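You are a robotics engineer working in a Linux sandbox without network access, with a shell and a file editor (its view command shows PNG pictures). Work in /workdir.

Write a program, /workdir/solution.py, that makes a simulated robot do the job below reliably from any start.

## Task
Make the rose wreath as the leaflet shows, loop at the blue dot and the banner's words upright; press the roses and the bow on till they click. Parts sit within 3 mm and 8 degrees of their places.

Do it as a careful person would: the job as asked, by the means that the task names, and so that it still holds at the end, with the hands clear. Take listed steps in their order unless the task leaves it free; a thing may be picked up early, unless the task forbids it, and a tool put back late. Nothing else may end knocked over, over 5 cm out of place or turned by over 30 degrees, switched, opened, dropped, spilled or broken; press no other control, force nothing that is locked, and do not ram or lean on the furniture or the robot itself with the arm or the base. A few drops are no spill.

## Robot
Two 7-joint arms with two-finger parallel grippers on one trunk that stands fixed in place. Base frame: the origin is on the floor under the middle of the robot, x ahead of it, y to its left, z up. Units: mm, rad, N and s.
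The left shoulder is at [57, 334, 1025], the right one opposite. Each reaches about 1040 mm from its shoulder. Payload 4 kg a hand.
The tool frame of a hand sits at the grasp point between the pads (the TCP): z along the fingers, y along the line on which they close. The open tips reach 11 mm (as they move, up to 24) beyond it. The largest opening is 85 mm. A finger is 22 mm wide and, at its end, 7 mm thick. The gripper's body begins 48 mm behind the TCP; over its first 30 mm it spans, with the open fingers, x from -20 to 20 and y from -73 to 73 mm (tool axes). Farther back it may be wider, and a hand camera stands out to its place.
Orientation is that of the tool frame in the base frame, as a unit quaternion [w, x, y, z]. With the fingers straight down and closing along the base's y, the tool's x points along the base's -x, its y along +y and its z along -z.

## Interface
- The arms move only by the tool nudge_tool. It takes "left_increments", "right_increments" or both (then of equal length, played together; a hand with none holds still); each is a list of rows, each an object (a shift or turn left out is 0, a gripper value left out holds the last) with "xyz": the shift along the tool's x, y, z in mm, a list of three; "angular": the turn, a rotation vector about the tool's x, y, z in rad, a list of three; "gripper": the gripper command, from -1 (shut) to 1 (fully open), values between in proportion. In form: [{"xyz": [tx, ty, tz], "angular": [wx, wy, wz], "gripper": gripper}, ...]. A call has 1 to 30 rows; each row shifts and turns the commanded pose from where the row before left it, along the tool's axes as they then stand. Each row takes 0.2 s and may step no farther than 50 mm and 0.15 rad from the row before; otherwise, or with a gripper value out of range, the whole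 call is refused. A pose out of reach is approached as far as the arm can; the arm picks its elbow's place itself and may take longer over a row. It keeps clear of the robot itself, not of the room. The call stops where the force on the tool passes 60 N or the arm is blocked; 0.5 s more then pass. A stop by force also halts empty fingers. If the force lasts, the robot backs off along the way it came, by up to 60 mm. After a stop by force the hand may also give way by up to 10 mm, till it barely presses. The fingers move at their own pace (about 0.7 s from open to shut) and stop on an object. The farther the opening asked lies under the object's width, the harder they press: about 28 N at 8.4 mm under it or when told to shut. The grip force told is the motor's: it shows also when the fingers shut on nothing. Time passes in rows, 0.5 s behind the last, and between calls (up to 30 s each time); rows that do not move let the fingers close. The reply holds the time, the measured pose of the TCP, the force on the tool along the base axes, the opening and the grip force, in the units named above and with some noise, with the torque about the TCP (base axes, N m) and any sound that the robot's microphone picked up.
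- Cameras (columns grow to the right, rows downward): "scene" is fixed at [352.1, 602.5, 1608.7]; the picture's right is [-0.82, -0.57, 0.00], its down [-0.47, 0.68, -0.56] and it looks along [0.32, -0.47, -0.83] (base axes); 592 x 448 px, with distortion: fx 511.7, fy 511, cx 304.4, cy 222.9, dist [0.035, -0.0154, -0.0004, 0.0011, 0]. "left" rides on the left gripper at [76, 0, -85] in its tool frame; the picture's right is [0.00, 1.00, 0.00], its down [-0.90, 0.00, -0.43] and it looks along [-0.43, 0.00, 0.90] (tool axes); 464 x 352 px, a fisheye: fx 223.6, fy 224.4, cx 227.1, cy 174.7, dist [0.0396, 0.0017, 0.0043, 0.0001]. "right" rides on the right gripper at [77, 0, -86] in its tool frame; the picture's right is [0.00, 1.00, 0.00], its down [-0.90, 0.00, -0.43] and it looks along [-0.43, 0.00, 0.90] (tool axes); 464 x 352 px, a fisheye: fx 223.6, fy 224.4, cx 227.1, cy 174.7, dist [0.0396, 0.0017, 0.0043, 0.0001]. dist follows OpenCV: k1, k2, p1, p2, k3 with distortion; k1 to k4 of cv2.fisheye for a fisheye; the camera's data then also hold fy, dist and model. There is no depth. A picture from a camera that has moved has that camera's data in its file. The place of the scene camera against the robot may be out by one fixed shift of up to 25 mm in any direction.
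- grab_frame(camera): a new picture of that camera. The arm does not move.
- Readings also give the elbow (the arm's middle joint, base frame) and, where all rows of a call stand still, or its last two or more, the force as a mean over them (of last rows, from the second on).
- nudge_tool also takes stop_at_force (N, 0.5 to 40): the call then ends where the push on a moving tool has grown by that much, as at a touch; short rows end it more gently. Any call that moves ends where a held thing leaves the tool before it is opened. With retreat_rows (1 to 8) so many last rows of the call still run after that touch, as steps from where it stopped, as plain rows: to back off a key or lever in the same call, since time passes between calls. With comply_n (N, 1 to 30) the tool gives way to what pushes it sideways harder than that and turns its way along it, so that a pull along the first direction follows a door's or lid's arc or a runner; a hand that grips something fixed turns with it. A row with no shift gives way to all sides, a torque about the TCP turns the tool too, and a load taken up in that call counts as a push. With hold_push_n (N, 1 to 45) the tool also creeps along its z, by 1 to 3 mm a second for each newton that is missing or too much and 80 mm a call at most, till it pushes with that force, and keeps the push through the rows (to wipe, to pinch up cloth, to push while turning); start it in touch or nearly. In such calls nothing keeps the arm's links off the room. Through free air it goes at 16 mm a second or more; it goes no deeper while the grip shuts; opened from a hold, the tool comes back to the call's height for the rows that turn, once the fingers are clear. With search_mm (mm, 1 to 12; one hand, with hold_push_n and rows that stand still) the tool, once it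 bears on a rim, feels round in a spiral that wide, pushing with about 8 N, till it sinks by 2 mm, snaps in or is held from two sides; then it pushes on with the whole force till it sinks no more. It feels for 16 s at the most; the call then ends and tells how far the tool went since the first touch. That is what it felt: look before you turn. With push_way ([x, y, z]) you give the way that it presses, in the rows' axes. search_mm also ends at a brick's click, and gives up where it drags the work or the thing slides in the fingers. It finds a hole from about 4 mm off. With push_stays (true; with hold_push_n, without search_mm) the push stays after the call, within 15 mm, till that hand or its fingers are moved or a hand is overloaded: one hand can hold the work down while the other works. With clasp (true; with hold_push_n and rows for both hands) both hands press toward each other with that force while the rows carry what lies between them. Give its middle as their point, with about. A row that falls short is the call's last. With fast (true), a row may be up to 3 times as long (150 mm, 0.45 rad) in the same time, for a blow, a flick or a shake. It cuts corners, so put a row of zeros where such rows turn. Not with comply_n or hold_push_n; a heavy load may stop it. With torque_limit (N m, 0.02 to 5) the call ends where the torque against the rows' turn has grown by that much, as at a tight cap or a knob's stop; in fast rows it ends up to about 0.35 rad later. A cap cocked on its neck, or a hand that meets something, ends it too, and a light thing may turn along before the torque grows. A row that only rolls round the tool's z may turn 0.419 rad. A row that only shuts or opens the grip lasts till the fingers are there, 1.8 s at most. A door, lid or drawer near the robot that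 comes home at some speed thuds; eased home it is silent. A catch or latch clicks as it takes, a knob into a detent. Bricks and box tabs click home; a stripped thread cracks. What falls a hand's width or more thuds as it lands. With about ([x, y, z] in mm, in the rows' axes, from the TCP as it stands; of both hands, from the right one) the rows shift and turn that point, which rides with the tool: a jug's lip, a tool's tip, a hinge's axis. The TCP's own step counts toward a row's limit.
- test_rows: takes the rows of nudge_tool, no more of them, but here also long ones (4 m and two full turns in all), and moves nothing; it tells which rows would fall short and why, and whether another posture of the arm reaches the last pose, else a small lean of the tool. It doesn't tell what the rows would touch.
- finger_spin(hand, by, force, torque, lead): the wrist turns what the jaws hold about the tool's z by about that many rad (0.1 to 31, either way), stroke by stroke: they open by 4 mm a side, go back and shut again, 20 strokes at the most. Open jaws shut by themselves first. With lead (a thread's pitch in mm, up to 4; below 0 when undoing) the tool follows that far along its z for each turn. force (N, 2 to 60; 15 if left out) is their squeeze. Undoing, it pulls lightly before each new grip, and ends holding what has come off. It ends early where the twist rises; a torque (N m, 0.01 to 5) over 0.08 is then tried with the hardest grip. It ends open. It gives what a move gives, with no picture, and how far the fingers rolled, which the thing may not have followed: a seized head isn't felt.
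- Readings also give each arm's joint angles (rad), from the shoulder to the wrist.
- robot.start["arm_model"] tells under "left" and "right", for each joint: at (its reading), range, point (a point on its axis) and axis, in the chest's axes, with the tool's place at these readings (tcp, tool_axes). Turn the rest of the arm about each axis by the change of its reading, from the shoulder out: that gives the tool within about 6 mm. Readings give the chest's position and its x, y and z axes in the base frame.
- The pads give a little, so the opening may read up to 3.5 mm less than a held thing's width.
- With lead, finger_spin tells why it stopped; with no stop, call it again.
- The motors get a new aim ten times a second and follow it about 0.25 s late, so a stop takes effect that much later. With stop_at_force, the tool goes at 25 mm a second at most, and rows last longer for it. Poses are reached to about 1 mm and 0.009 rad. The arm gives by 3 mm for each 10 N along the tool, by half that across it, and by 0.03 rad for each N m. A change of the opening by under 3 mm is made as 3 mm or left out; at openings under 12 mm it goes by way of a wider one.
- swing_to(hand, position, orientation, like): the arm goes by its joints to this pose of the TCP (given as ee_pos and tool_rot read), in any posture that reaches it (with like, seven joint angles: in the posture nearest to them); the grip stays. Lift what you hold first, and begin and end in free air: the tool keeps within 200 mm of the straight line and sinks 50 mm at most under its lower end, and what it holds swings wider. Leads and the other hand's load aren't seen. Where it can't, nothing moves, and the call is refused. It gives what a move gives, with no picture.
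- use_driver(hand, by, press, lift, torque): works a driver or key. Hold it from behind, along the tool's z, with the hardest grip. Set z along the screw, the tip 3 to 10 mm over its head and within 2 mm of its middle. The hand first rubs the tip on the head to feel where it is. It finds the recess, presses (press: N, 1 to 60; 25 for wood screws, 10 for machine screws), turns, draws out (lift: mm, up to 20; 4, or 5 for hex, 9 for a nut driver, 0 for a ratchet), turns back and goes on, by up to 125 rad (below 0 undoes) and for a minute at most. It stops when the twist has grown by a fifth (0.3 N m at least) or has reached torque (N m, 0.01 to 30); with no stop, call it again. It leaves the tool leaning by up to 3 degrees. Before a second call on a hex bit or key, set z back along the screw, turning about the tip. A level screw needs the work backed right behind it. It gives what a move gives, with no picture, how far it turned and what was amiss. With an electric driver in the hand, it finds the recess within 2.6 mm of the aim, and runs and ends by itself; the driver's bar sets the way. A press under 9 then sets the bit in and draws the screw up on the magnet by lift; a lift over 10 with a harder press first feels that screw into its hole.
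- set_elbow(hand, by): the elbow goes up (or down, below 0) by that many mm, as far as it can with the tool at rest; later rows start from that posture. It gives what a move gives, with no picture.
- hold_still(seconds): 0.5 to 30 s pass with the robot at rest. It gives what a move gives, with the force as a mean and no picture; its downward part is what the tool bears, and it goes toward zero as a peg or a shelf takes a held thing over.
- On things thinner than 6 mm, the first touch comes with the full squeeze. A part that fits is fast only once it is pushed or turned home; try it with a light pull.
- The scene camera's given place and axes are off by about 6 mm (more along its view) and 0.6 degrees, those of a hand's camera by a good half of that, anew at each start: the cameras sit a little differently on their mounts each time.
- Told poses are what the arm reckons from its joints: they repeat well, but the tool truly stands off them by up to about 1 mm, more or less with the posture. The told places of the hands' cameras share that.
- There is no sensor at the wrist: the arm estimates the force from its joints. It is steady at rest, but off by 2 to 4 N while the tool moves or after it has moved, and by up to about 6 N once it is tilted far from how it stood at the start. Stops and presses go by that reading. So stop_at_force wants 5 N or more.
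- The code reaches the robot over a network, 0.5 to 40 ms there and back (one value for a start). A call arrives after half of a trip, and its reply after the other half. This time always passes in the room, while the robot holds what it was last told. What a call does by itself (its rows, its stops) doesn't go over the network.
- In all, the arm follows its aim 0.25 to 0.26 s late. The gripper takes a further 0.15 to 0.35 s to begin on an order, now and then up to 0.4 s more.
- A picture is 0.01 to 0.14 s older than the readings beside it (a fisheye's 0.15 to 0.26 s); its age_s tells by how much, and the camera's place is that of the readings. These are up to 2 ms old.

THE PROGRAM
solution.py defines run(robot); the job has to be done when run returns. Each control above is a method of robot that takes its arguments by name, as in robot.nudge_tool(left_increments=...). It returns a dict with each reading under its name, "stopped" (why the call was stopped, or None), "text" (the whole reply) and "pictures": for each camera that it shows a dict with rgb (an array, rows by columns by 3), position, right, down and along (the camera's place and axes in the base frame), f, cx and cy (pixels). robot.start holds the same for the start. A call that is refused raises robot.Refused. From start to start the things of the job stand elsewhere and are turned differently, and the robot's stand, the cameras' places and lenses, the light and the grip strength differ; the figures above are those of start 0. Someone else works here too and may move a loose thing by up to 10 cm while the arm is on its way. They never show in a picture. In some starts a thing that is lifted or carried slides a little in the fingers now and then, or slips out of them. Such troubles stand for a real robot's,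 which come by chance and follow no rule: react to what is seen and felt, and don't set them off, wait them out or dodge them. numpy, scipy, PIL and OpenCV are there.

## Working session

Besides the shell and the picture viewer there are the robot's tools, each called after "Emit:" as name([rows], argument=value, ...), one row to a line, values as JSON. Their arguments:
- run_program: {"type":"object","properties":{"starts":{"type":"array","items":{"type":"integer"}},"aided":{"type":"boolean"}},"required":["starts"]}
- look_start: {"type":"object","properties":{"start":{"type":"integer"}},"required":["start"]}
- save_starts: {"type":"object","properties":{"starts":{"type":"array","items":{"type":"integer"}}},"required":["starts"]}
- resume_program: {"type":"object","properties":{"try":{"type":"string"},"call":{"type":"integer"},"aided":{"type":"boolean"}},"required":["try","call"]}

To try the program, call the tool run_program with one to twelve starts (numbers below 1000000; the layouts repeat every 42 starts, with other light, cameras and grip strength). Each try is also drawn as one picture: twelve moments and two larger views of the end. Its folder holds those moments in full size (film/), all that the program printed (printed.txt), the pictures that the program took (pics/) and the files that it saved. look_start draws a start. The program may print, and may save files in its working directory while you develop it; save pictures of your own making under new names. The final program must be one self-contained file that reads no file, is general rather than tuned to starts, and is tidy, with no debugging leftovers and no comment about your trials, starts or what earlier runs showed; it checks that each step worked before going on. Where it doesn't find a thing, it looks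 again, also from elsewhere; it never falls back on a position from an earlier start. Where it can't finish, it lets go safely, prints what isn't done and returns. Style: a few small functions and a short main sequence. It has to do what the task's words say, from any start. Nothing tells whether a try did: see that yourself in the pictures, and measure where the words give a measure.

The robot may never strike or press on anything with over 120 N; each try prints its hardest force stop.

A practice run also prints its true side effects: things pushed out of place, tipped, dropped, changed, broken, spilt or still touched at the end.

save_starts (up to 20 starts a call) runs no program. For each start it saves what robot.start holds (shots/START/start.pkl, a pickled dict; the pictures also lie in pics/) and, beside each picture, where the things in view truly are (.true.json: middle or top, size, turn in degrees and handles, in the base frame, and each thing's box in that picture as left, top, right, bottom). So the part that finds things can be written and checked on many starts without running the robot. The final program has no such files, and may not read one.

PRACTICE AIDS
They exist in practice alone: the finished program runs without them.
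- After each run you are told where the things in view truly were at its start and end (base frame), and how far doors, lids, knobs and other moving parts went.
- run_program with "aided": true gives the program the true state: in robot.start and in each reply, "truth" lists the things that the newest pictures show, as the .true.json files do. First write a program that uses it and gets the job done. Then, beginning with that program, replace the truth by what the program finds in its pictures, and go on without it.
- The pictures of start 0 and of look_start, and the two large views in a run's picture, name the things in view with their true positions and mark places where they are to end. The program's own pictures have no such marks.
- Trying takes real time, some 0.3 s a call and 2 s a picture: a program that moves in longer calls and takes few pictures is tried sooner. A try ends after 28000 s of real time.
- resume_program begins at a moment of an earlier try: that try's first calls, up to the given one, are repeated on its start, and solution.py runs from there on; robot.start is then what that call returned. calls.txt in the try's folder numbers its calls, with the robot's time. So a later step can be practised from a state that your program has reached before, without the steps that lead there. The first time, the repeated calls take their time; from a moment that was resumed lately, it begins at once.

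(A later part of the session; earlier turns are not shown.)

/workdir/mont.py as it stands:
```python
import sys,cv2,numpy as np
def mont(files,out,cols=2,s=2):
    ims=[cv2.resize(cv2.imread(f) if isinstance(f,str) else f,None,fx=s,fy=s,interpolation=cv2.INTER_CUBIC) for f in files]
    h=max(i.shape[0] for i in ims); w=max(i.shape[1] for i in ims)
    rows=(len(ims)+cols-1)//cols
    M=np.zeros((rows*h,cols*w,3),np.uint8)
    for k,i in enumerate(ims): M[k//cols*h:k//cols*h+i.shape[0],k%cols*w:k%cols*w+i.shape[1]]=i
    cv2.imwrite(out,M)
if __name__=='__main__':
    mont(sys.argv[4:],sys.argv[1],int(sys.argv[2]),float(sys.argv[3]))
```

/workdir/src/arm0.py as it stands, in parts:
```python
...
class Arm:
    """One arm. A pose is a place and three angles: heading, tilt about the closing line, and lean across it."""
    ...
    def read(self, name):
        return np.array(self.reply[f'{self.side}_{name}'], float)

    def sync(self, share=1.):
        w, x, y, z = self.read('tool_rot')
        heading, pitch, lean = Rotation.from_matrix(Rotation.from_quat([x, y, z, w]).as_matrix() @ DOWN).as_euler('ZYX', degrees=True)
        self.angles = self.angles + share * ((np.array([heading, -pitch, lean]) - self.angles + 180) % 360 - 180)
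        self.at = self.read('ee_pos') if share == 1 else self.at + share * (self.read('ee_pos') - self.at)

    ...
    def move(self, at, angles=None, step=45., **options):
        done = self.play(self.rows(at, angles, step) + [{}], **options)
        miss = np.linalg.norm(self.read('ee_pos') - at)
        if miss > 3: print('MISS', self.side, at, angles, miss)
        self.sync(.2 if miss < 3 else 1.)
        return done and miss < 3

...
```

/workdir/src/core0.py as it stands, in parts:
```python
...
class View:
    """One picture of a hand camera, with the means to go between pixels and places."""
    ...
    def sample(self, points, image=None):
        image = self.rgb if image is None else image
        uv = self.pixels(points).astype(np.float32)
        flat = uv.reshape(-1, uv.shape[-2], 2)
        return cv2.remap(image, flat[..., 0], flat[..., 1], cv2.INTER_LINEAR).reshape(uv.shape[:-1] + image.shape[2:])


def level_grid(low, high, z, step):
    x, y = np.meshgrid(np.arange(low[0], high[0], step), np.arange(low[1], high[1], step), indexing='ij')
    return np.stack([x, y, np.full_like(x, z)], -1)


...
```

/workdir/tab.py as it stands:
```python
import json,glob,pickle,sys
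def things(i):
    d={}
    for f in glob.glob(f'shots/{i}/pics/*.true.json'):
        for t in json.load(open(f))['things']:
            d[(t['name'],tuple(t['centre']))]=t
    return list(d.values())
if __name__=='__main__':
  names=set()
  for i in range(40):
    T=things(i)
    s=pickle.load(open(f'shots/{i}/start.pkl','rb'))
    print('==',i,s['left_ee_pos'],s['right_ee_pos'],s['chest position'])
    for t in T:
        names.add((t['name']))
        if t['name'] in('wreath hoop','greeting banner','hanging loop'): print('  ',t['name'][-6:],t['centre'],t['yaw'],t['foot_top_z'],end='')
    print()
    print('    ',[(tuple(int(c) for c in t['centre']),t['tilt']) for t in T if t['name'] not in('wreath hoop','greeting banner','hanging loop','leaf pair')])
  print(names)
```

Emit:
run_program(starts=[43,48,54,56,60,61,71,73,76,79,81,82])

```text
start 43: the program ran to its end; ended at 66 s after 61 calls; force stops 0; side effects: none; picture: runs/015_start43/film.png
truly, at the start (base frame, mm): wreath hoop middle [534.0, -44.0, 765.0], turned -81.0 degrees; greeting banner middle [635.0, 255.0, 769.0], turned -90.0 degrees; hanging loop middle [541.0, 166.0, 769.0], turned 180.0 degrees; leaf pair middle [425.0, 347.0, 768.0], turned -90.0 degrees; leaf pair middle [425.0, 255.0, 768.0], turned -90.0 degrees; leaf pair middle [425.0, 163.0, 768.0], turned -90.0 degrees; leaf pair middle [483.0, 347.0, 768.0], turned -90.0 degrees; leaf pair middle [483.0, 255.0, 768.0], turned -90.0 degrees; leaf pair middle [483.0, 163.0, 768.0], turned -90.0 degrees; leaf pair middle [541.0, 347.0, 768.0], turned -90.0 degrees; leaf pair middle [541.0, 255.0, 768.0], turned -90.0 degrees; wreath rose middle [541.0, -321.0, 774.0], turned 150.0 degrees; wreath rose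 middle [377.0, -233.0, 765.0], turned -80.0 degrees; wreath rose middle [640.0, -372.0, 774.0], turned 114.0 degrees; wreath rose middle [391.0, -501.0, 765.0], turned 138.0 degrees; wreath rose middle [533.0, -412.0, 774.0], turned 114.0 degrees
truly, at the end (base frame, mm): wreath hoop middle [534.0, -44.0, 765.0], turned -81.0 degrees; greeting banner middle [635.0, 255.0, 769.0], turned -90.0 degrees; hanging loop middle [541.0, 166.0, 769.0], turned 180.0 degrees; leaf pair middle [425.0, 347.0, 768.0], turned -90.0 degrees; leaf pair middle [425.0, 255.0, 768.0], turned -90.0 degrees; leaf pair middle [425.0, 163.0, 768.0], turned -90.0 degrees; leaf pair middle [483.0, 347.0, 768.0], turned -90.0 degrees; leaf pair middle [483.0, 255.0, 768.0], turned -90.0 degrees; leaf pair middle [483.0, 163.0, 768.0], turned -90.0 degrees; leaf pair middle [541.0, 347.0, 768.0], turned -90.0 degrees; leaf pair middle [541.0, 255.0, 768.0], turned -90.0 degrees; wreath rose middle [541.0, -321.0, 774.0], turned 150.0 degrees; wreath rose middle [377.0, -233.0, 765.0], turned -80.0 degrees; wreath rose middle [640.0, -372.0, 774.0], turned 114.0 degrees; wreath rose middle [391.0, -501.0, 765.0], turned 138.0 degrees; wreath rose middle [533.0, -412.0, 774.0], turned 114.0 degrees

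start 48: the program ran to its end; ended at 68 s after 61 calls; force stops 0; side effects: none; picture: runs/015_start48/film.png
truly, at the start (base frame, mm): wreath hoop middle [696.0, 66.0, 765.0], turned -88.0 degrees; greeting banner middle [790.0, 350.0, 769.0], turned -93.0 degrees; hanging loop middle [692.0, 266.0, 769.0], turned 177.0 degrees; leaf pair middle [585.0, 452.0, 768.0], turned -93.0 degrees; leaf pair middle [580.0, 360.0, 768.0], turned -93.0 degrees; leaf pair middle [576.0, 268.0, 768.0], turned -93.0 degrees; leaf pair middle [643.0, 449.0, 768.0], turned -93.0 degrees; leaf pair middle [638.0, 357.0, 768.0], turned -93.0 degrees; leaf pair middle [634.0, 265.0, 768.0], turned -93.0 degrees; leaf pair middle [701.0, 446.0, 768.0], turned -93.0 degrees; leaf pair middle [696.0, 355.0, 768.0], turned -93.0 degrees; wreath rose middle [730.0, -236.0, 774.0], turned -94.0 degrees; wreath rose middle [553.0, -158.0, 774.0], turned -7.0 degrees; wreath rose middle [829.0, -256.0, 774.0], turned 110.0 degrees; wreath rose middle [604.0, -380.0, 774.0], turned -13.0 degrees; wreath rose middle [696.0, -402.0, 765.0], turned -124.0 degrees
truly, at the end (base frame, mm): wreath hoop middle [696.0, 66.0, 765.0], turned -88.0 degrees; greeting banner middle [790.0, 350.0, 769.0], turned -93.0 degrees; hanging loop middle [692.0, 266.0, 769.0], turned 177.0 degrees; leaf pair middle [585.0, 452.0, 768.0], turned -93.0 degrees; leaf pair middle [580.0, 360.0, 768.0], turned -93.0 degrees; leaf pair middle [576.0, 268.0, 768.0], turned -93.0 degrees; leaf pair middle [643.0, 449.0, 768.0], turned -93.0 degrees; leaf pair middle [638.0, 357.0, 768.0], turned -93.0 degrees; leaf pair middle [634.0, 265.0, 768.0], turned -93.0 degrees; leaf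 pair middle [701.0, 446.0, 768.0], turned -93.0 degrees; leaf pair middle [696.0, 355.0, 768.0], turned -93.0 degrees; wreath rose middle [730.0, -236.0, 774.0], turned -94.0 degrees; wreath rose middle [553.0, -158.0, 774.0], turned -7.0 degrees; wreath rose middle [829.0, -256.0, 774.0], turned 110.0 degrees; wreath rose middle [604.0, -380.0, 774.0], turned -13.0 degrees; wreath rose middle [696.0, -402.0, 765.0], turned -124.0 degrees

start 54: the program ran to its end; ended at 68 s after 61 calls; force stops 0; side effects: none; picture: runs/015_start54/film.png
truly, at the start (base frame, mm): wreath hoop middle [637.0, -35.0, 765.0], turned -87.0 degrees; greeting banner middle [735.0, 255.0, 769.0], turned -90.0 degrees; hanging loop middle [641.0, 166.0, 769.0], turned 180.0 degrees; leaf pair middle [525.0, 347.0, 768.0], turned -90.0 degrees; leaf pair middle [525.0, 255.0, 768.0], turned -90.0 degrees; leaf pair middle [525.0, 163.0, 768.0], turned -90.0 degrees; leaf pair middle [583.0, 347.0, 768.0], turned -90.0 degrees; leaf pair middle [583.0, 255.0, 768.0], turned -90.0 degrees; leaf pair middle [583.0, 163.0, 768.0], turned -90.0 degrees; leaf pair middle [641.0, 347.0, 768.0], turned -90.0 degrees; leaf pair middle [641.0, 255.0, 768.0], turned -90.0 degrees; wreath rose middle [602.0, -321.0, 774.0], turned -6.0 degrees; wreath rose middle [536.0, -193.0, 765.0], turned 28.0 degrees; wreath rose middle [687.0, -331.0, 774.0], turned -106.0 degrees; wreath rose middle [513.0, -471.0, 774.0], turned 0.0 degrees; wreath rose middle [615.0, -506.0, 765.0], turned -166.0 degrees
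truly, at the end (base frame, mm): wreath hoop middle [637.0, -35.0, 765.0], turned -87.0 degrees; greeting banner middle [735.0, 255.0, 769.0], turned -90.0 degrees; hanging loop middle [641.0, 166.0, 769.0], turned 180.0 degrees; leaf pair middle [525.0, 255.0, 768.0], turned -90.0 degrees; leaf pair middle [525.0, 163.0, 768.0], turned -90.0 degrees; leaf pair middle [583.0, 255.0, 768.0], turned -90.0 degrees; leaf pair middle [583.0, 163.0, 768.0], turned -90.0 degrees; leaf pair middle [641.0, 347.0, 768.0], turned -90.0 degrees; leaf pair middle [641.0, 255.0, 768.0], turned -90.0 degrees; wreath rose middle [602.0, -321.0, 774.0], turned -6.0 degrees; wreath rose middle [536.0, -193.0, 765.0], turned 28.0 degrees; wreath rose middle [687.0, -331.0, 774.0], turned -106.0 degrees; wreath rose middle [513.0, -471.0, 774.0], turned 0.0 degrees; wreath rose middle [615.0, -506.0, 765.0], turned -166.0 degrees; wreath rose middle [750.0, -202.0, 774.0], turned 91.0 degrees; wreath rose middle [630.0, -225.0, 774.0], turned 98.0 degrees

start 56: the program ran to its end; ended at 68 s after 61 calls; force stops 0; side effects: none; picture: runs/015_start56/film.png
truly, at the start (base frame, mm): wreath hoop middle [605.0, -97.0, 765.0], turned -86.0 degrees; greeting banner middle [681.0, 196.0, 769.0], turned -94.0 degrees; hanging loop middle [580.0, 114.0, 769.0], turned 176.0 degrees; leaf pair middle [478.0, 303.0, 768.0], turned -94.0 degrees; leaf pair middle [471.0, 211.0, 768.0], turned -94.0 degrees; leaf pair middle [465.0, 119.0, 768.0], turned -94.0 degrees; leaf pair middle [536.0, 298.0, 768.0], turned -94.0 degrees; leaf pair middle [529.0, 207.0, 768.0], turned -94.0 degrees; leaf pair middle [522.0, 115.0, 768.0], turned -94.0 degrees;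 leaf pair middle [593.0, 294.0, 768.0], turned -94.0 degrees; leaf pair middle [587.0, 203.0, 768.0], turned -94.0 degrees; wreath rose middle [616.0, -337.0, 774.0], turned 64.0 degrees; wreath rose middle [548.0, -259.0, 774.0], turned -89.0 degrees; wreath rose middle [709.0, -387.0, 774.0], turned -145.0 degrees; wreath rose middle [499.0, -551.0, 766.0], turned -170.0 degrees; wreath rose middle [567.0, -505.0, 774.0], turned -131.0 degrees
truly, at the end (base frame, mm): wreath hoop middle [605.0, -97.0, 765.0], turned -86.0 degrees; greeting banner middle [681.0, 196.0, 769.0], turned -94.0 degrees; hanging loop middle [580.0, 114.0, 769.0], turned 176.0 degrees; leaf pair middle [478.0, 303.0, 768.0], turned -94.0 degrees; leaf pair middle [471.0, 211.0, 768.0], turned -94.0 degrees; leaf pair middle [465.0, 119.0, 768.0], turned -94.0 degrees; leaf pair middle [529.0, 207.0, 768.0], turned -94.0 degrees; leaf pair middle [522.0, 115.0, 768.0], turned -94.0 degrees; leaf pair middle [587.0, 203.0, 768.0], turned -94.0 degrees; wreath rose middle [616.0, -337.0, 774.0], turned 64.0 degrees; wreath rose middle [548.0, -259.0, 774.0], turned -89.0 degrees; wreath rose middle [709.0, -387.0, 774.0], turned -145.0 degrees; wreath rose middle [499.0, -551.0, 766.0], turned -170.0 degrees; wreath rose middle [567.0, -505.0, 774.0], turned -131.0 degrees; wreath rose middle [711.0, -279.0, 774.0], turned -3.0 degrees; wreath rose middle [638.0, -272.0, 774.0], turned -93.0 degrees

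start 60: the program ran to its end; ended at 68 s after 61 calls; force stops 0; side effects: none; picture: runs/015_start60/film.png
truly, at the start (base frame, mm): wreath hoop middle [675.0, -77.0, 765.0], turned -92.0 degrees; greeting banner middle [735.0, 205.0, 769.0], turned -90.0 degrees; hanging loop middle [641.0, 116.0, 769.0], turned 180.0 degrees; leaf pair middle [525.0, 297.0, 768.0], turned -90.0 degrees; leaf pair middle [525.0, 205.0, 768.0], turned -90.0 degrees; leaf pair middle [525.0, 113.0, 768.0], turned -90.0 degrees; leaf pair middle [583.0, 297.0, 768.0], turned -90.0 degrees; leaf pair middle [583.0, 205.0, 768.0], turned -90.0 degrees; leaf pair middle [583.0, 113.0, 768.0], turned -90.0 degrees; leaf pair middle [641.0, 297.0, 768.0], turned -90.0 degrees; leaf pair middle [641.0, 205.0, 768.0], turned -90.0 degrees; wreath rose middle [646.0, -357.0, 774.0], turned -17.0 degrees; wreath rose middle [520.0, -312.0, 774.0], turned -158.0 degrees; wreath rose middle [819.0, -376.0, 765.0], turned 46.0 degrees; wreath rose middle [586.0, -521.0, 774.0], turned -140.0 degrees; wreath rose middle [670.0, -486.0, 774.0], turned -67.0 degrees
truly, at the end (base frame, mm): wreath hoop middle [675.0, -77.0, 765.0], turned -92.0 degrees; greeting banner middle [735.0, 205.0, 769.0], turned -90.0 degrees; hanging loop middle [641.0, 116.0, 769.0], turned 180.0 degrees; leaf pair middle [525.0, 205.0, 768.0], turned -90.0 degrees; leaf pair middle [525.0, 113.0, 768.0], turned -90.0 degrees; leaf pair middle [583.0, 205.0, 768.0], turned -90.0 degrees; leaf pair middle [583.0, 113.0, 768.0], turned -90.0 degrees; leaf pair middle [641.0, 297.0, 768.0], turned -90.0 degrees; leaf pair middle [641.0, 205.0, 768.0], turned -90.0 degrees; wreath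 rose middle [646.0, -357.0, 774.0], turned -17.0 degrees; wreath rose middle [520.0, -312.0, 774.0], turned -158.0 degrees; wreath rose middle [819.0, -376.0, 765.0], turned 46.0 degrees; wreath rose middle [586.0, -521.0, 774.0], turned -140.0 degrees; wreath rose middle [670.0, -486.0, 774.0], turned -67.0 degrees; wreath rose middle [769.0, -259.0, 774.0], turned 110.0 degrees; wreath rose middle [607.0, -288.0, 774.0], turned -88.0 degrees

start 61: the program ran to its end; ended at 68 s after 61 calls; force stops 0; side effects: none; picture: runs/015_start61/film.png
truly, at the start (base frame, mm): wreath hoop middle [623.0, -47.0, 765.0], turned -91.0 degrees; greeting banner middle [740.0, 244.0, 769.0], turned -93.0 degrees; hanging loop middle [641.0, 160.0, 769.0], turned 177.0 degrees; leaf pair middle [535.0, 348.0, 768.0], turned -93.0 degrees; leaf pair middle [530.0, 256.0, 768.0], turned -93.0 degrees; leaf pair middle [525.0, 164.0, 768.0], turned -93.0 degrees; leaf pair middle [593.0, 344.0, 768.0], turned -93.0 degrees; leaf pair middle [588.0, 252.0, 768.0], turned -93.0 degrees; leaf pair middle [583.0, 161.0, 768.0], turned -93.0 degrees; leaf pair middle [651.0, 341.0, 768.0], turned -93.0 degrees; leaf pair middle [646.0, 249.0, 768.0], turned -93.0 degrees; wreath rose middle [672.0, -344.0, 774.0], turned -65.0 degrees; wreath rose middle [543.0, -211.0, 774.0], turned -23.0 degrees; wreath rose middle [749.0, -362.0, 774.0], turned 30.0 degrees; wreath rose middle [562.0, -512.0, 765.0], turned -156.0 degrees; wreath rose middle [595.0, -382.0, 774.0], turned 84.0 degrees
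truly, at the end (base frame, mm): wreath hoop middle [623.0, -47.0, 765.0], turned -91.0 degrees; hanging loop middle [641.0, 160.0, 769.0], turned 177.0 degrees; leaf pair middle [530.0, 256.0, 768.0], turned -93.0 degrees; leaf pair middle [525.0, 164.0, 768.0], turned -93.0 degrees; leaf pair middle [588.0, 252.0, 768.0], turned -93.0 degrees; leaf pair middle [583.0, 161.0, 768.0], turned -93.0 degrees; wreath rose middle [672.0, -344.0, 774.0], turned -65.0 degrees; wreath rose middle [543.0, -211.0, 774.0], turned -23.0 degrees; wreath rose middle [749.0, -362.0, 774.0], turned 30.0 degrees; wreath rose middle [562.0, -512.0, 765.0], turned -156.0 degrees; wreath rose middle [595.0, -382.0, 774.0], turned 84.0 degrees; wreath rose middle [787.0, -211.0, 774.0], turned 149.0 degrees; wreath rose middle [646.0, -215.0, 774.0], turned 69.0 degrees; wreath rose middle [524.0, -333.0, 774.0], turned -163.0 degrees; paper bow middle [775.0, -450.0, 769.0], turned 44.0 degrees; gel swatch tile middle [590.0, -550.0, 751.0], turned -90.0 degrees

start 71: the program ran to its end; ended at 69 s after 61 calls; force stops 0; side effects: none; picture: runs/015_start71/film.png
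truly, at the start (base frame, mm): wreath hoop middle [636.0, -77.0, 765.0], turned -94.0 degrees; greeting banner middle [732.0, 209.0, 769.0], turned -88.0 degrees; hanging loop middle [641.0, 117.0, 769.0], turned -178.0 degrees; leaf pair middle [520.0, 295.0, 768.0], turned -88.0 degrees; leaf pair middle [522.0, 203.0, 768.0], turned -88.0 degrees; leaf pair middle [525.0, 111.0, 768.0], turned -88.0 degrees; leaf pair middle [578.0, 297.0, 768.0], turned -88.0 degrees; leaf pair middle [580.0, 205.0, 768.0], turned -88.0 degrees; leaf pair middle [583.0, 113.0, 768.0], turned -88.0 degrees; leaf pair middle [636.0, 298.0, 768.0], turned -88.0 degrees; leaf pair middle [638.0, 206.0, 768.0], turned -88.0 degrees; wreath rose middle [627.0, -364.0, 774.0], turned 125.0 degrees; wreath rose middle [487.0, -298.0, 768.0], turned 47.0 degrees; wreath rose middle [725.0, -416.0, 774.0], turned 103.0 degrees; wreath rose middle [578.0, -459.0, 774.0], turned 11.0 degrees; wreath rose middle [675.0, -491.0, 774.0], turned -79.0 degrees
truly, at the end (base frame, mm): wreath hoop middle [636.0, -77.0, 765.0], turned -94.0 degrees; greeting banner middle [732.0, 209.0, 769.0], turned -88.0 degrees; hanging loop middle [641.0, 117.0, 769.0], turned -178.0 degrees; leaf pair middle [520.0, 295.0, 768.0], turned -88.0 degrees; leaf pair middle [522.0, 203.0, 768.0], turned -88.0 degrees; leaf pair middle [525.0, 111.0, 768.0], turned -88.0 degrees; leaf pair middle [578.0, 297.0, 768.0], turned -88.0 degrees; leaf pair middle [580.0, 205.0, 768.0], turned -88.0 degrees; leaf pair middle [583.0, 113.0, 768.0], turned -88.0 degrees; leaf pair middle [636.0, 298.0, 768.0], turned -88.0 degrees; leaf pair middle [638.0, 206.0, 768.0], turned -88.0 degrees; wreath rose middle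 [627.0, -364.0, 774.0], turned 125.0 degrees; wreath rose middle [487.0, -298.0, 768.0], turned 47.0 degrees; wreath rose middle [725.0, -416.0, 774.0], turned 103.0 degrees; wreath rose middle [578.0, -459.0, 774.0], turned 11.0 degrees; wreath rose middle [675.0, -491.0, 774.0], turned -79.0 degrees

start 73: the program ran to its end; ended at 63 s after 62 calls; force stops 0; side effects: none; picture: runs/015_start73/film.png
truly, at the start (base frame, mm): wreath hoop middle [696.0, -137.0, 765.0], turned -89.0 degrees; greeting banner middle [735.0, 155.0, 769.0], turned -90.0 degrees; hanging loop middle [641.0, 66.0, 769.0], turned 180.0 degrees; leaf pair middle [525.0, 247.0, 768.0], turned -90.0 degrees; leaf pair middle [525.0, 155.0, 768.0], turned -90.0 degrees; leaf pair middle [525.0, 63.0, 768.0], turned -90.0 degrees; leaf pair middle [583.0, 247.0, 768.0], turned -90.0 degrees; leaf pair middle [583.0, 155.0, 768.0], turned -90.0 degrees; leaf pair middle [583.0, 63.0, 768.0], turned -90.0 degrees; leaf pair middle [641.0, 247.0, 768.0], turned -90.0 degrees; leaf pair middle [641.0, 155.0, 768.0], turned -90.0 degrees; wreath rose middle [591.0, -436.0, 774.0], turned -49.0 degrees; wreath rose middle [557.0, -329.0, 774.0], turned 153.0 degrees; wreath rose middle [692.0, -443.0, 774.0], turned -156.0 degrees; wreath rose middle [531.0, -571.0, 774.0], turned -67.0 degrees; wreath rose middle [650.0, -572.0, 774.0], turned 175.0 degrees
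truly, at the end (base frame, mm): wreath hoop middle [696.0, -137.0, 765.0], turned -89.0 degrees; greeting banner middle [735.0, 155.0, 769.0], turned -90.0 degrees; hanging loop middle [641.0, 66.0, 769.0], turned 180.0 degrees; leaf pair middle [525.0, 247.0, 768.0], turned -90.0 degrees; leaf pair middle [525.0, 155.0, 768.0], turned -90.0 degrees; leaf pair middle [525.0, 63.0, 768.0], turned -90.0 degrees; leaf pair middle [583.0, 247.0, 768.0], turned -90.0 degrees; leaf pair middle [583.0, 155.0, 768.0], turned -90.0 degrees; leaf pair middle [583.0, 63.0, 768.0], turned -90.0 degrees; leaf pair middle [641.0, 155.0, 768.0], turned -90.0 degrees; wreath rose middle [591.0, -436.0, 774.0], turned -49.0 degrees; wreath rose middle [557.0, -329.0, 774.0], turned 153.0 degrees; wreath rose middle [692.0, -443.0, 774.0], turned -156.0 degrees; wreath rose middle [531.0, -571.0, 774.0], turned -67.0 degrees; wreath rose middle [650.0, -572.0, 774.0], turned 175.0 degrees; wreath rose middle [777.0, -308.0, 774.0], turned -47.0 degrees
MISS right [ 749.94060405 -368.94047225  899.05      ] [np.float64(-17.486070530979735), 0, 0] 7.0657424014889685
MISS right [ 714.79676982 -550.85195887  899.05      ] [np.float64(-32.927919762007235), 0, 0] 25.86485944760279
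MISS right [ 689.91646166 -190.24586766  830.1       ] [np.float64(-83.14924678592772), 0, 0] 64.36955485283829
MISS right [ 688.496988   -178.43083086  899.05      ] [np.float64(-83.14924678592772), 0, 0] 89.90293296143747
MISS right [ 646.56916914 -145.496988    899.05      ] [np.float64(-173.14924678592772), 0, 0] 107.57139561965234
MISS right [ 604.44656621 -150.5576515   857.97467164] [np.float64(-173.14924678592772), -20, 0] 126.85370952055423
MISS right [ 634.75413234 -146.91646166  830.1       ] [np.float64(-173.14924678592772), 0, 0] 92.38657094738302
MISS right [673.81399209 -92.45718135 830.1       ] [np.float64(-258.14924678592774), 0, 0] 69.53038323380278

start 76: the program ran to its end; ended at 67 s after 61 calls; force stops 0; side effects: none; picture: runs/015_start76/film.png
truly, at the start (base frame, mm): wreath hoop middle [689.0, -9.0, 765.0], turned -89.0 degrees; greeting banner middle [784.0, 288.0, 769.0], turned -97.0 degrees; hanging loop middle [679.0, 212.0, 769.0], turned 173.0 degrees; leaf pair middle [588.0, 406.0, 768.0], turned -97.0 degrees; leaf pair middle [576.0, 315.0, 768.0], turned -97.0 degrees; leaf pair middle [564.0, 224.0, 768.0], turned -97.0 degrees; leaf pair middle [645.0, 399.0, 768.0], turned -97.0 degrees; leaf pair middle [633.0, 307.0, 768.0], turned -97.0 degrees; leaf pair middle [621.0, 216.0, 768.0], turned -97.0 degrees; leaf pair middle [703.0, 391.0, 768.0], turned -97.0 degrees; leaf pair middle [691.0, 300.0, 768.0], turned -97.0 degrees; wreath rose middle [691.0, -276.0, 774.0], turned 132.0 degrees; wreath rose middle [570.0, -189.0, 774.0], turned -89.0 degrees; wreath rose middle [769.0, -309.0, 774.0], turned -117.0 degrees; wreath rose middle [591.0, -410.0, 774.0], turned -55.0 degrees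; wreath rose middle [693.0, -418.0, 774.0], turned 147.0 degrees
truly, at the end (base frame, mm): wreath hoop middle [689.0, -9.0, 765.0], turned -89.0 degrees; greeting banner middle [784.0, 288.0, 769.0], turned -97.0 degrees; hanging loop middle [679.0, 212.0, 769.0], turned 173.0 degrees; leaf pair middle [588.0, 406.0, 768.0], turned -97.0 degrees; leaf pair middle [576.0, 315.0, 768.0], turned -97.0 degrees; leaf pair middle [564.0, 224.0, 768.0], turned -97.0 degrees; leaf pair middle [645.0, 399.0, 768.0], turned -97.0 degrees; leaf pair middle [633.0, 307.0, 768.0], turned -97.0 degrees; leaf pair middle [621.0, 216.0, 768.0], turned -97.0 degrees; leaf pair middle [703.0, 391.0, 768.0], turned -97.0 degrees; leaf pair middle [691.0, 300.0, 768.0], turned -97.0 degrees; wreath rose middle [691.0, -276.0, 774.0], turned 132.0 degrees; wreath rose middle [570.0, -189.0, 774.0], turned -89.0 degrees; wreath rose middle [769.0, -309.0, 774.0], turned -117.0 degrees; wreath rose middle [591.0, -410.0, 774.0], turned -55.0 degrees; wreath rose middle [693.0, -418.0, 774.0], turned 147.0 degrees

start 79: the program ran to its end; ended at 69 s after 61 calls; force stops 0; side effects: none; picture: runs/015_start79/film.png
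truly, at the start (base frame, mm): wreath hoop middle [603.0, -47.0, 765.0], turned -99.0 degrees; greeting banner middle [683.0, 256.0, 769.0], turned -90.0 degrees; hanging loop middle [589.0, 166.0, 769.0], turned -180.0 degrees; leaf pair middle [472.0, 347.0, 768.0], turned -90.0 degrees; leaf pair middle [473.0, 255.0, 768.0], turned -90.0 degrees; leaf pair middle [473.0, 163.0, 768.0], turned -90.0 degrees; leaf pair middle [530.0, 347.0, 768.0], turned -90.0 degrees; leaf pair middle [531.0, 255.0, 768.0], turned -90.0 degrees; leaf pair middle [531.0, 163.0, 768.0], turned -90.0 degrees; leaf pair middle [588.0, 347.0, 768.0], turned -90.0 degrees; leaf pair middle [589.0, 255.0, 768.0], turned -90.0 degrees; wreath rose middle [561.0, -345.0, 774.0], turned -117.0 degrees; wreath rose middle [428.0, -274.0, 765.0], turned -96.0 degrees; wreath rose middle [721.0, -386.0, 774.0], turned 82.0 degrees; wreath rose middle [429.0, -447.0, 765.0], turned -68.0 degrees; wreath rose middle [646.0, -425.0, 774.0], turned 33.0 degrees
truly, at the end (base frame, mm): wreath hoop middle [603.0, -47.0, 765.0], turned -99.0 degrees; greeting banner middle [683.0, 256.0, 769.0], turned -90.0 degrees; hanging loop middle [589.0, 166.0, 769.0], turned -180.0 degrees; leaf pair middle [472.0, 347.0, 768.0], turned -90.0 degrees; leaf pair middle [473.0, 255.0, 768.0], turned -90.0 degrees; leaf pair middle [473.0, 163.0, 768.0], turned -90.0 degrees; leaf pair middle [530.0, 347.0, 768.0], turned -90.0 degrees; leaf pair middle [531.0, 255.0, 768.0], turned -90.0 degrees; leaf pair middle [531.0, 163.0, 768.0], turned -90.0 degrees; leaf pair middle [588.0, 347.0, 768.0], turned -90.0 degrees; leaf pair middle [589.0, 255.0, 768.0], turned -90.0 degrees; wreath rose middle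 [561.0, -345.0, 774.0], turned -117.0 degrees; wreath rose middle [428.0, -274.0, 765.0], turned -96.0 degrees; wreath rose middle [721.0, -386.0, 774.0], turned 82.0 degrees; wreath rose middle [429.0, -447.0, 765.0], turned -68.0 degrees; wreath rose middle [646.0, -425.0, 774.0], turned 33.0 degrees

start 81: the program ran to its end; ended at 70 s after 61 calls; force stops 0; side effects: none; picture: runs/015_start81/film.png
truly, at the start (base frame, mm): wreath hoop middle [721.0, -35.0, 765.0], turned -90.0 degrees; greeting banner middle [785.0, 255.0, 769.0], turned -90.0 degrees; hanging loop middle [691.0, 166.0, 769.0], turned 180.0 degrees; leaf pair middle [575.0, 347.0, 768.0], turned -90.0 degrees; leaf pair middle [575.0, 255.0, 768.0], turned -90.0 degrees; leaf pair middle [575.0, 163.0, 768.0], turned -90.0 degrees; leaf pair middle [633.0, 347.0, 768.0], turned -90.0 degrees; leaf pair middle [633.0, 255.0, 768.0], turned -90.0 degrees; leaf pair middle [633.0, 163.0, 768.0], turned -90.0 degrees; leaf pair middle [691.0, 347.0, 768.0], turned -90.0 degrees; leaf pair middle [691.0, 255.0, 768.0], turned -90.0 degrees; wreath rose middle [701.0, -376.0, 774.0], turned 94.0 degrees; wreath rose middle [625.0, -269.0, 774.0], turned -119.0 degrees; wreath rose middle [844.0, -394.0, 774.0], turned 20.0 degrees; wreath rose middle [535.0, -496.0, 765.0], turned 103.0 degrees; wreath rose middle [708.0, -463.0, 774.0], turned -2.0 degrees
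truly, at the end (base frame, mm): wreath hoop middle [721.0, -35.0, 765.0], turned -90.0 degrees; greeting banner middle [785.0, 255.0, 769.0], turned -90.0 degrees; hanging loop middle [691.0, 166.0, 769.0], turned 180.0 degrees; leaf pair middle [575.0, 255.0, 768.0], turned -90.0 degrees; leaf pair middle [575.0, 163.0, 768.0], turned -90.0 degrees; leaf pair middle [633.0, 255.0, 768.0], turned -90.0 degrees; leaf pair middle [633.0, 163.0, 768.0], turned -90.0 degrees; leaf pair middle [691.0, 347.0, 768.0], turned -90.0 degrees; leaf pair middle [691.0, 255.0, 768.0], turned -90.0 degrees; wreath rose middle [701.0, -376.0, 774.0], turned 94.0 degrees; wreath rose middle [625.0, -269.0, 774.0], turned -119.0 degrees; wreath rose middle [844.0, -394.0, 774.0], turned 20.0 degrees; wreath rose middle [535.0, -496.0, 765.0], turned 103.0 degrees; wreath rose middle [708.0, -463.0, 774.0], turned -2.0 degrees; wreath rose middle [790.0, -255.0, 774.0], turned -90.0 degrees; wreath rose middle [701.0, -303.0, 774.0], turned 160.0 degrees

start 82: the program ran to its end; ended at 67 s after 61 calls; force stops 0; side effects: none; picture: runs/015_start82/film.png
truly, at the start (base frame, mm): wreath hoop middle [675.0, -32.0, 765.0], turned -91.0 degrees; greeting banner middle [735.0, 255.0, 769.0], turned -90.0 degrees; hanging loop middle [641.0, 166.0, 769.0], turned 180.0 degrees; leaf pair middle [525.0, 347.0, 768.0], turned -90.0 degrees; leaf pair middle [525.0, 255.0, 768.0], turned -90.0 degrees; leaf pair middle [525.0, 163.0, 768.0], turned -90.0 degrees; leaf pair middle [583.0, 347.0, 768.0], turned -90.0 degrees; leaf pair middle [583.0, 255.0, 768.0], turned -90.0 degrees; leaf pair middle [583.0, 163.0, 768.0], turned -90.0 degrees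; leaf pair middle [641.0, 347.0, 768.0], turned -90.0 degrees; leaf pair middle [641.0, 255.0, 768.0], turned -90.0 degrees; wreath rose middle [599.0, -367.0, 774.0], turned -155.0 degrees; wreath rose middle [533.0, -188.0, 765.0], turned 132.0 degrees; wreath rose middle [735.0, -368.0, 774.0], turned -93.0 degrees; wreath rose middle [516.0, -384.0, 774.0], turned 70.0 degrees; wreath rose middle [643.0, -511.0, 765.0], turned -175.0 degrees
truly, at the end (base frame, mm): wreath hoop middle [675.0, -32.0, 765.0], turned -91.0 degrees; greeting banner middle [735.0, 255.0, 769.0], turned -90.0 degrees; hanging loop middle [641.0, 166.0, 769.0], turned 180.0 degrees; leaf pair middle [525.0, 255.0, 768.0], turned -90.0 degrees; leaf pair middle [525.0, 163.0, 768.0], turned -90.0 degrees; leaf pair middle [583.0, 255.0, 768.0], turned -90.0 degrees; leaf pair middle [583.0, 163.0, 768.0], turned -90.0 degrees; leaf pair middle [641.0, 255.0, 768.0], turned -90.0 degrees; wreath rose middle [599.0, -367.0, 774.0], turned -155.0 degrees; wreath rose middle [533.0, -188.0, 765.0], turned 132.0 degrees; wreath rose middle [735.0, -368.0, 774.0], turned -93.0 degrees; wreath rose middle [516.0, -384.0, 774.0], turned 70.0 degrees; wreath rose middle [643.0, -511.0, 765.0], turned -175.0 degrees; wreath rose middle [766.0, -210.0, 774.0], turned -94.0 degrees; wreath rose middle [698.0, -281.0, 774.0], turned -165.0 degrees; wreath rose middle [477.0, -312.0, 765.0], turned 160.0 degrees
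```

```bash
cd /workdir; cat runs/015_start73/printed.txt; head -c 1500 runs/015_start73/calls.txt; echo; python - <<'E'
import pickle
s=pickle.load(open('shots/31/start.pkl','rb'))
print(s['text'])
E
```

```text
MISS right [ 749.94060405 -368.94047225  899.05      ] [np.float64(-17.486070530979735), 0, 0] 7.0657424014889685
MISS right [ 714.79676982 -550.85195887  899.05      ] [np.float64(-32.927919762007235), 0, 0] 25.86485944760279
MISS right [ 689.91646166 -190.24586766  830.1       ] [np.float64(-83.14924678592772), 0, 0] 64.36955485283829
MISS right [ 688.496988   -178.43083086  899.05      ] [np.float64(-83.14924678592772), 0, 0] 89.90293296143747
MISS right [ 646.56916914 -145.496988    899.05      ] [np.float64(-173.14924678592772), 0, 0] 107.57139561965234
MISS right [ 604.44656621 -150.5576515   857.97467164] [np.float64(-173.14924678592772), -20, 0] 126.85370952055423
MISS right [ 634.75413234 -146.91646166  830.1       ] [np.float64(-173.14924678592772), 0, 0] 92.38657094738302
MISS right [673.81399209 -92.45718135 830.1       ] [np.float64(-258.14924678592774), 0, 0] 69.53038323380278
1 2.1 s nudge_tool
2 3.4 s nudge_tool
3 3.4 s grab_frame
4 3.5 s grab_frame
5 5.0 s nudge_tool
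6 5.0 s grab_frame
7 6.7 s nudge_tool
8 6.7 s grab_frame
9 8.6 s nudge_tool
10 8.6 s grab_frame
11 9.9 s nudge_tool
12 9.9 s grab_frame
13 12.1 s nudge_tool
14 14.0 s nudge_tool
15 14.0 s grab_frame
16 15.2 s nudge_tool
17 15.2 s grab_frame
18 17.5 s nudge_tool
19 17.5 s grab_frame
20 19.2 s nudge_tool
21 19.3 s grab_frame
22 20.8 s nudge_tool
23 20.8 s grab_frame
24 21.9 s nudge_tool
25 22.0 s grab_frame
26 25.1 s nudge_tool
27 25.1 s grab_frame
28 26.2 s nudge_tool
29 26.3 s grab_frame
30 29.4 s nudge_tool
31 29.4 s grab_frame
32 31.2 s nudge_tool
33 31.2 s grab_frame
34 32.7 s nudge_tool
35 32.7 s grab_frame
36 35.6 s nudge_tool
37 35.7 s grab_frame
38 36.8 s nudge_tool
39 36.8 s grab_frame
40 42.5 s nudge_tool
41 45.3 s nudge_tool
42 45.3 s grab_frame
43 47.0 s nudge_tool
44 47.1 s grab_frame
45 48.2 s nudge_tool
46 48.2 s grab_frame
47 49.1 s nudge_tool
48 49.2 s grab_frame
49 49.9 s nudge_tool
50 49.9 s grab_frame
51 50.7 s nudge_tool
52 50.7 s grab_frame
53 51.4 s nudge_tool
54 51.4 s grab_frame
55 52.2 s nudge_tool
56 52.2 s grab_frame
57 52.9 s nudge_tool
58 53.6 s nudge_tool
59 53.7 s grab_frame
60 57.0 s nudge_tool
61 57.0 s grab_frame
62 63.2 s nudge_tool

time: 0.0
left_ee_pos: [453.4, 75.7, 1065.0]
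left_tool_rot: [0.0, 0.0, 1.0, 0.0]
left_force: [0.0, 0.0, 0.0]
left_torque: [0.0, 0.0, 0.0]
left_opening: 85.1
left_grasp_force: 0.1
left_joint angles: [0.346, 0.407, -0.353, 1.311, 0.138, 1.449, 2.452]
left_elbow: [217.0, 280.0, 1412.0]
right_ee_pos: [442.5, -315.4, 1093.1]
right_tool_rot: [0.0, 0.0, 1.0, 0.0]
right_force: [0.0, 0.0, 0.0]
right_torque: [0.0, 0.0, 0.0]
right_opening: 85.1
right_grasp_force: 0.0
right_joint angles: [-0.871, 0.538, -1.503, 1.494, 0.538, 1.602, 2.539]
right_elbow: [186.9, -498.1, 1389.2]
chest position: [0.1, -0.0, 1024.8]
chest axes: [[1.0, -0.0002, 0.0], [0.0002, 1.0, 0.0], [0.0, 0.0, 1.0]]
```

View /workdir/runs/015_start73/film.png

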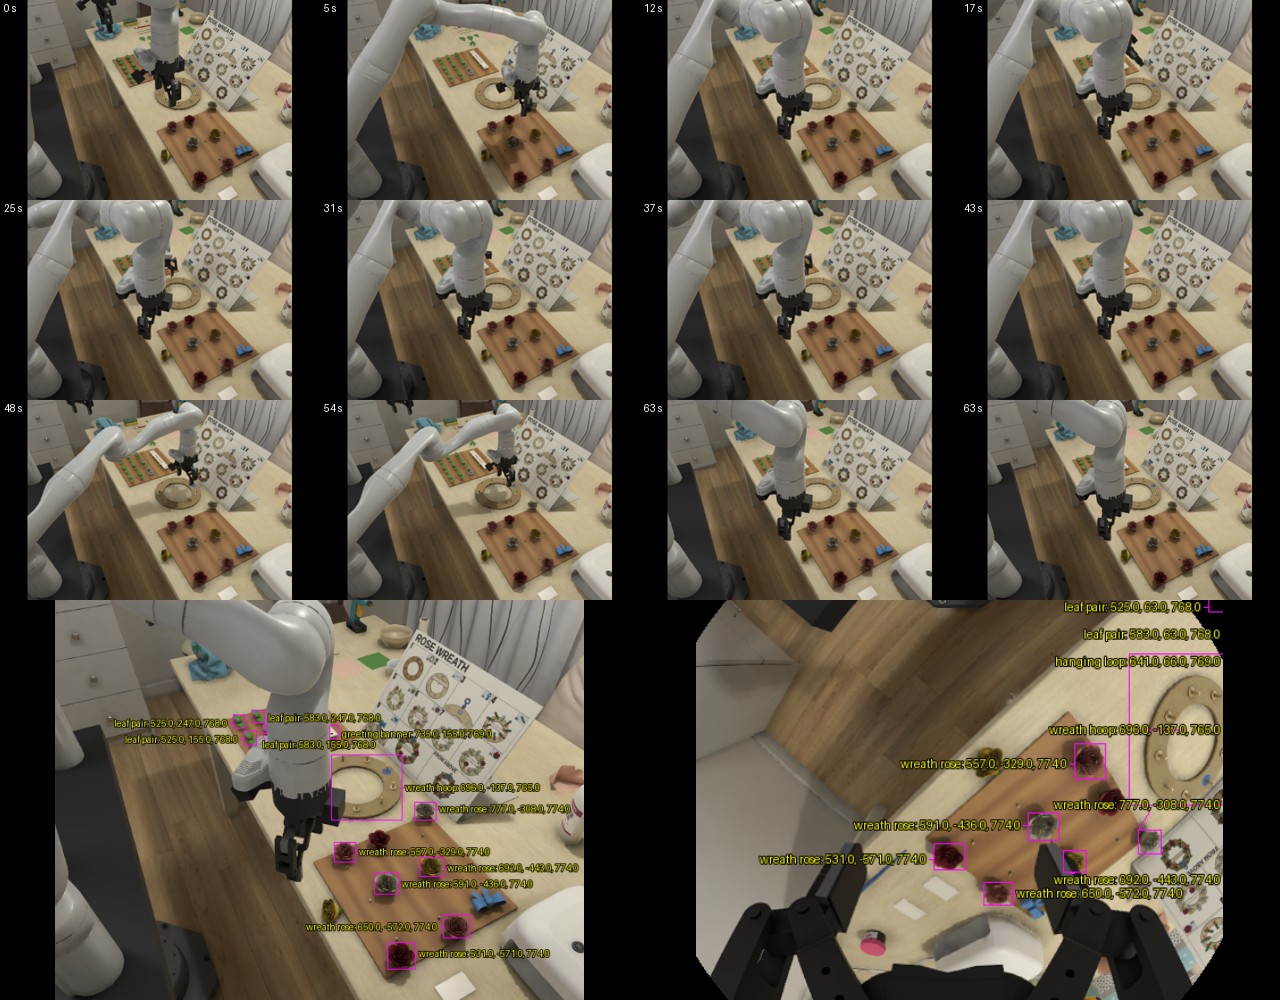

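```bash
cd /workdir; cat src/core0.py src/arm0.py > solution.py; cat >> solution.py <<'E'
def run(robot):
    R = Arm(robot, 'right')
    print([l for l in robot.start['text'].split('\n') if l.startswith('right')])
    R.move([689.9,-190.2,830.1],[-83.1,0,0])
    print([l for l in R.reply['text'].split('\n') if not l.startswith('left')])
    r=robot.set_elbow(hand='right',by=200); R.reply=r; R.sync()
    print([l for l in R.reply['text'].split('\n') if not l.startswith('left')])
    R.move([689.9,-190.2,830.1],[-83.1,0,0])
    print([l for l in R.reply['text'].split('\n') if not l.startswith('left')])
E
```

```text
(no output)
```

Emit:
resume_program(try="015_start73", call=45)

```text
start 73: the program ran to its end; ended at 51 s after 3 calls; force stops 0; side effects: none; picture: runs/016_start73/film.png
truly, at the start (base frame, mm): wreath hoop middle [696.0, -137.0, 765.0], turned -89.0 degrees; greeting banner middle [735.0, 155.0, 769.0], turned -90.0 degrees; hanging loop middle [641.0, 66.0, 769.0], turned 180.0 degrees; leaf pair middle [525.0, 247.0, 768.0], turned -90.0 degrees; leaf pair middle [525.0, 155.0, 768.0], turned -90.0 degrees; leaf pair middle [525.0, 63.0, 768.0], turned -90.0 degrees; leaf pair middle [583.0, 247.0, 768.0], turned -90.0 degrees; leaf pair middle [583.0, 155.0, 768.0], turned -90.0 degrees; leaf pair middle [583.0, 63.0, 768.0], turned -90.0 degrees; leaf pair middle [641.0, 247.0, 768.0], turned -90.0 degrees; leaf pair middle [641.0, 155.0, 768.0], turned -90.0 degrees; wreath rose middle [591.0, -436.0, 774.0], turned -49.0 degrees; wreath rose middle [557.0, -329.0, 774.0], turned 153.0 degrees; wreath rose middle [692.0, -443.0, 774.0], turned -156.0 degrees; wreath rose middle [531.0, -571.0, 774.0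], turned -67.0 degrees; wreath rose middle [650.0, -572.0, 774.0], turned 175.0 degrees
truly, at the end (base frame, mm): wreath hoop middle [696.0, -137.0, 765.0], turned -89.0 degrees; greeting banner middle [735.0, 155.0, 769.0], turned -90.0 degrees; hanging loop middle [641.0, 66.0, 769.0], turned 180.0 degrees; leaf pair middle [525.0, 247.0, 768.0], turned -90.0 degrees; leaf pair middle [525.0, 155.0, 768.0], turned -90.0 degrees; leaf pair middle [525.0, 63.0, 768.0], turned -90.0 degrees; leaf pair middle [583.0, 247.0, 768.0], turned -90.0 degrees; leaf pair middle [583.0, 155.0, 768.0], turned -90.0 degrees; leaf pair middle [583.0, 63.0, 768.0], turned -90.0 degrees; leaf pair middle [641.0, 247.0, 768.0], turned -90.0 degrees; leaf pair middle [641.0, 155.0, 768.0], turned -90.0 degrees; wreath rose middle [591.0, -436.0, 774.0], turned -49.0 degrees; wreath rose middle [557.0, -329.0, 774.0], turned 153.0 degrees; wreath rose middle [692.0, -443.0, 774.0], turned -156.0 degrees; wreath rose middle [531.0, -571.0, 774.0], turned -67.0 degrees; wreath rose middle [650.0, -572.0, 774.0], turned 175.0 degrees
['right_ee_pos: [733.4, -135.8, 829.5]', 'right_tool_rot: [-0.001, -0.058, 0.998, -0.002]', 'right_force: [1.2, 1.4, -0.6]', 'right_torque: [-0.29, 0.2, 0.03]', 'right_opening: 85.1', 'right_grasp_force: 0.2', 'right_joint angles: [0.539, 1.395, 1.607, 0.555, -1.504, 1.74, -3.0]', 'right_elbow: [423.1, -126.8, 1092.1]', "right joints allow a turn about the tool's z of: [0.0, -5.934]"]
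MISS right [689.9, -190.2, 830.1] [-83.1, 0, 0] 64.3307857872108
['time: 49.1', 'right_ee_pos: [729.1, -139.2, 829.2]', 'right_tool_rot: [0.002, -0.008, 1.0, 0.0]', 'right_force: [0.8, 0.9, -0.2]', 'right_torque: [-0.21, 0.1, -0.1]', 'right_opening: 85.1', 'right_grasp_force: 0.1', 'right_joint angles: [0.562, 1.393, 1.604, 0.623, -1.494, 1.731, -3.056]', 'right_elbow: [418.1, -119.0, 1093.1]', 'right hand out of reach, approached as far as the arm can: row 2 (row 2: joint 7 at its end (1 is at the shoulder); short by 5.0 mm and 0.122 rad)', "right joints allow a turn about the tool's z of: [0.0, -6.109]", 'chest position: [-0.3, 0.1, 1024.9]', 'chest axes: [[1.0, 0.0, 0.0], [0.0, 1.0, 0.0], [0.0, 0.0, 1.0]]']
['time: 50.0', 'right_ee_pos: [729.1, -139.5, 829.0]', 'right_tool_rot: [0.002, -0.009, 1.0, 0.0]', 'right_force: [0.6, 0.9, 0.1]', 'right_torque: [-0.21, 0.06, -0.09]', 'right_opening: 85.1', 'right_grasp_force: 0.0', 'right_joint angles: [0.562, 1.393, 1.604, 0.621, -1.494, 1.733, -3.056]', 'right_elbow: [418.1, -119.0, 1093.1]', 'right hand out of reach, approached as far as the arm can: row 1', 'chest position: [-0.3, 0.1, 1024.9]', 'chest axes: [[1.0, 0.0, 0.0], [0.0, 1.0, 0.0], [0.0, 0.0, 1.0]]']
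MISS right [689.9, -190.2, 830.1] [-83.1, 0, 0] 64.29004588581346
['time: 50.8', 'right_ee_pos: [728.9, -139.1, 829.1]', 'right_tool_rot: [0.002, -0.004, 1.0, 0.0]', 'right_force: [0.9, 0.8, 0.2]', 'right_torque: [-0.26, 0.06, -0.15]', 'right_opening: 85.1', 'right_grasp_force: 0.1', 'right_joint angles: [0.564, 1.401, 1.641, 0.625, -1.527, 1.745, -3.063]', 'right_elbow: [418.0, -118.1, 1088.9]', 'right hand out of reach, approached as far as the arm can: row 1 (row 1: joint 7 at its end (1 is at the shoulder); short by 5.0 mm and 0.122 rad)', "right joints allow a turn about the tool's z of: [0.0, -6.109]", 'chest position: [-0.3, 0.1, 1024.9]', 'chest axes: [[1.0, 0.0, 0.0], [0.0, 1.0, 0.0], [0.0, 0.0, 1.0]]']
```

```bash
cd /workdir; cat > data.py <<'E'
import pickle,glob,re,numpy as np,cv2
from mont import mont
from tab import things
np.set_printoptions(suppress=True,precision=2,linewidth=200)
def surveys():
    for f in sorted(glob.glob('runs/01[45]_start*/pics.pkl')):
        yield int(re.search(r'start(\d+)',f)[1]),pickle.load(open(f,'rb'))
def bgr(a): return np.clip(a,0,255).astype(np.uint8)[:,:,::-1].copy()
def label(im,t): cv2.putText(im,str(t),(4,22),0,.7,(0,0,255),2); return im
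E
python - <<'E'
exec(open('src/core0.py').read())
from data import *
A=[]
for s,P in surveys():
    H=[t for t in things(s%42) if t['name']=='wreath hoop'][0]['centre']
    lp=[t for t in things(s%42) if t['name']=='hanging loop'][0]['centre']
    g=level_grid((lp[0]-200,H[1]-580),(lp[0]+230,H[1]-100),772,1.)[::-1,::-1]
    A.append(label(bgr(View(P['Ro']).sample(g)),s))
mont(A,'v/a.png',4,1)
E
```

```text
(no output)
```

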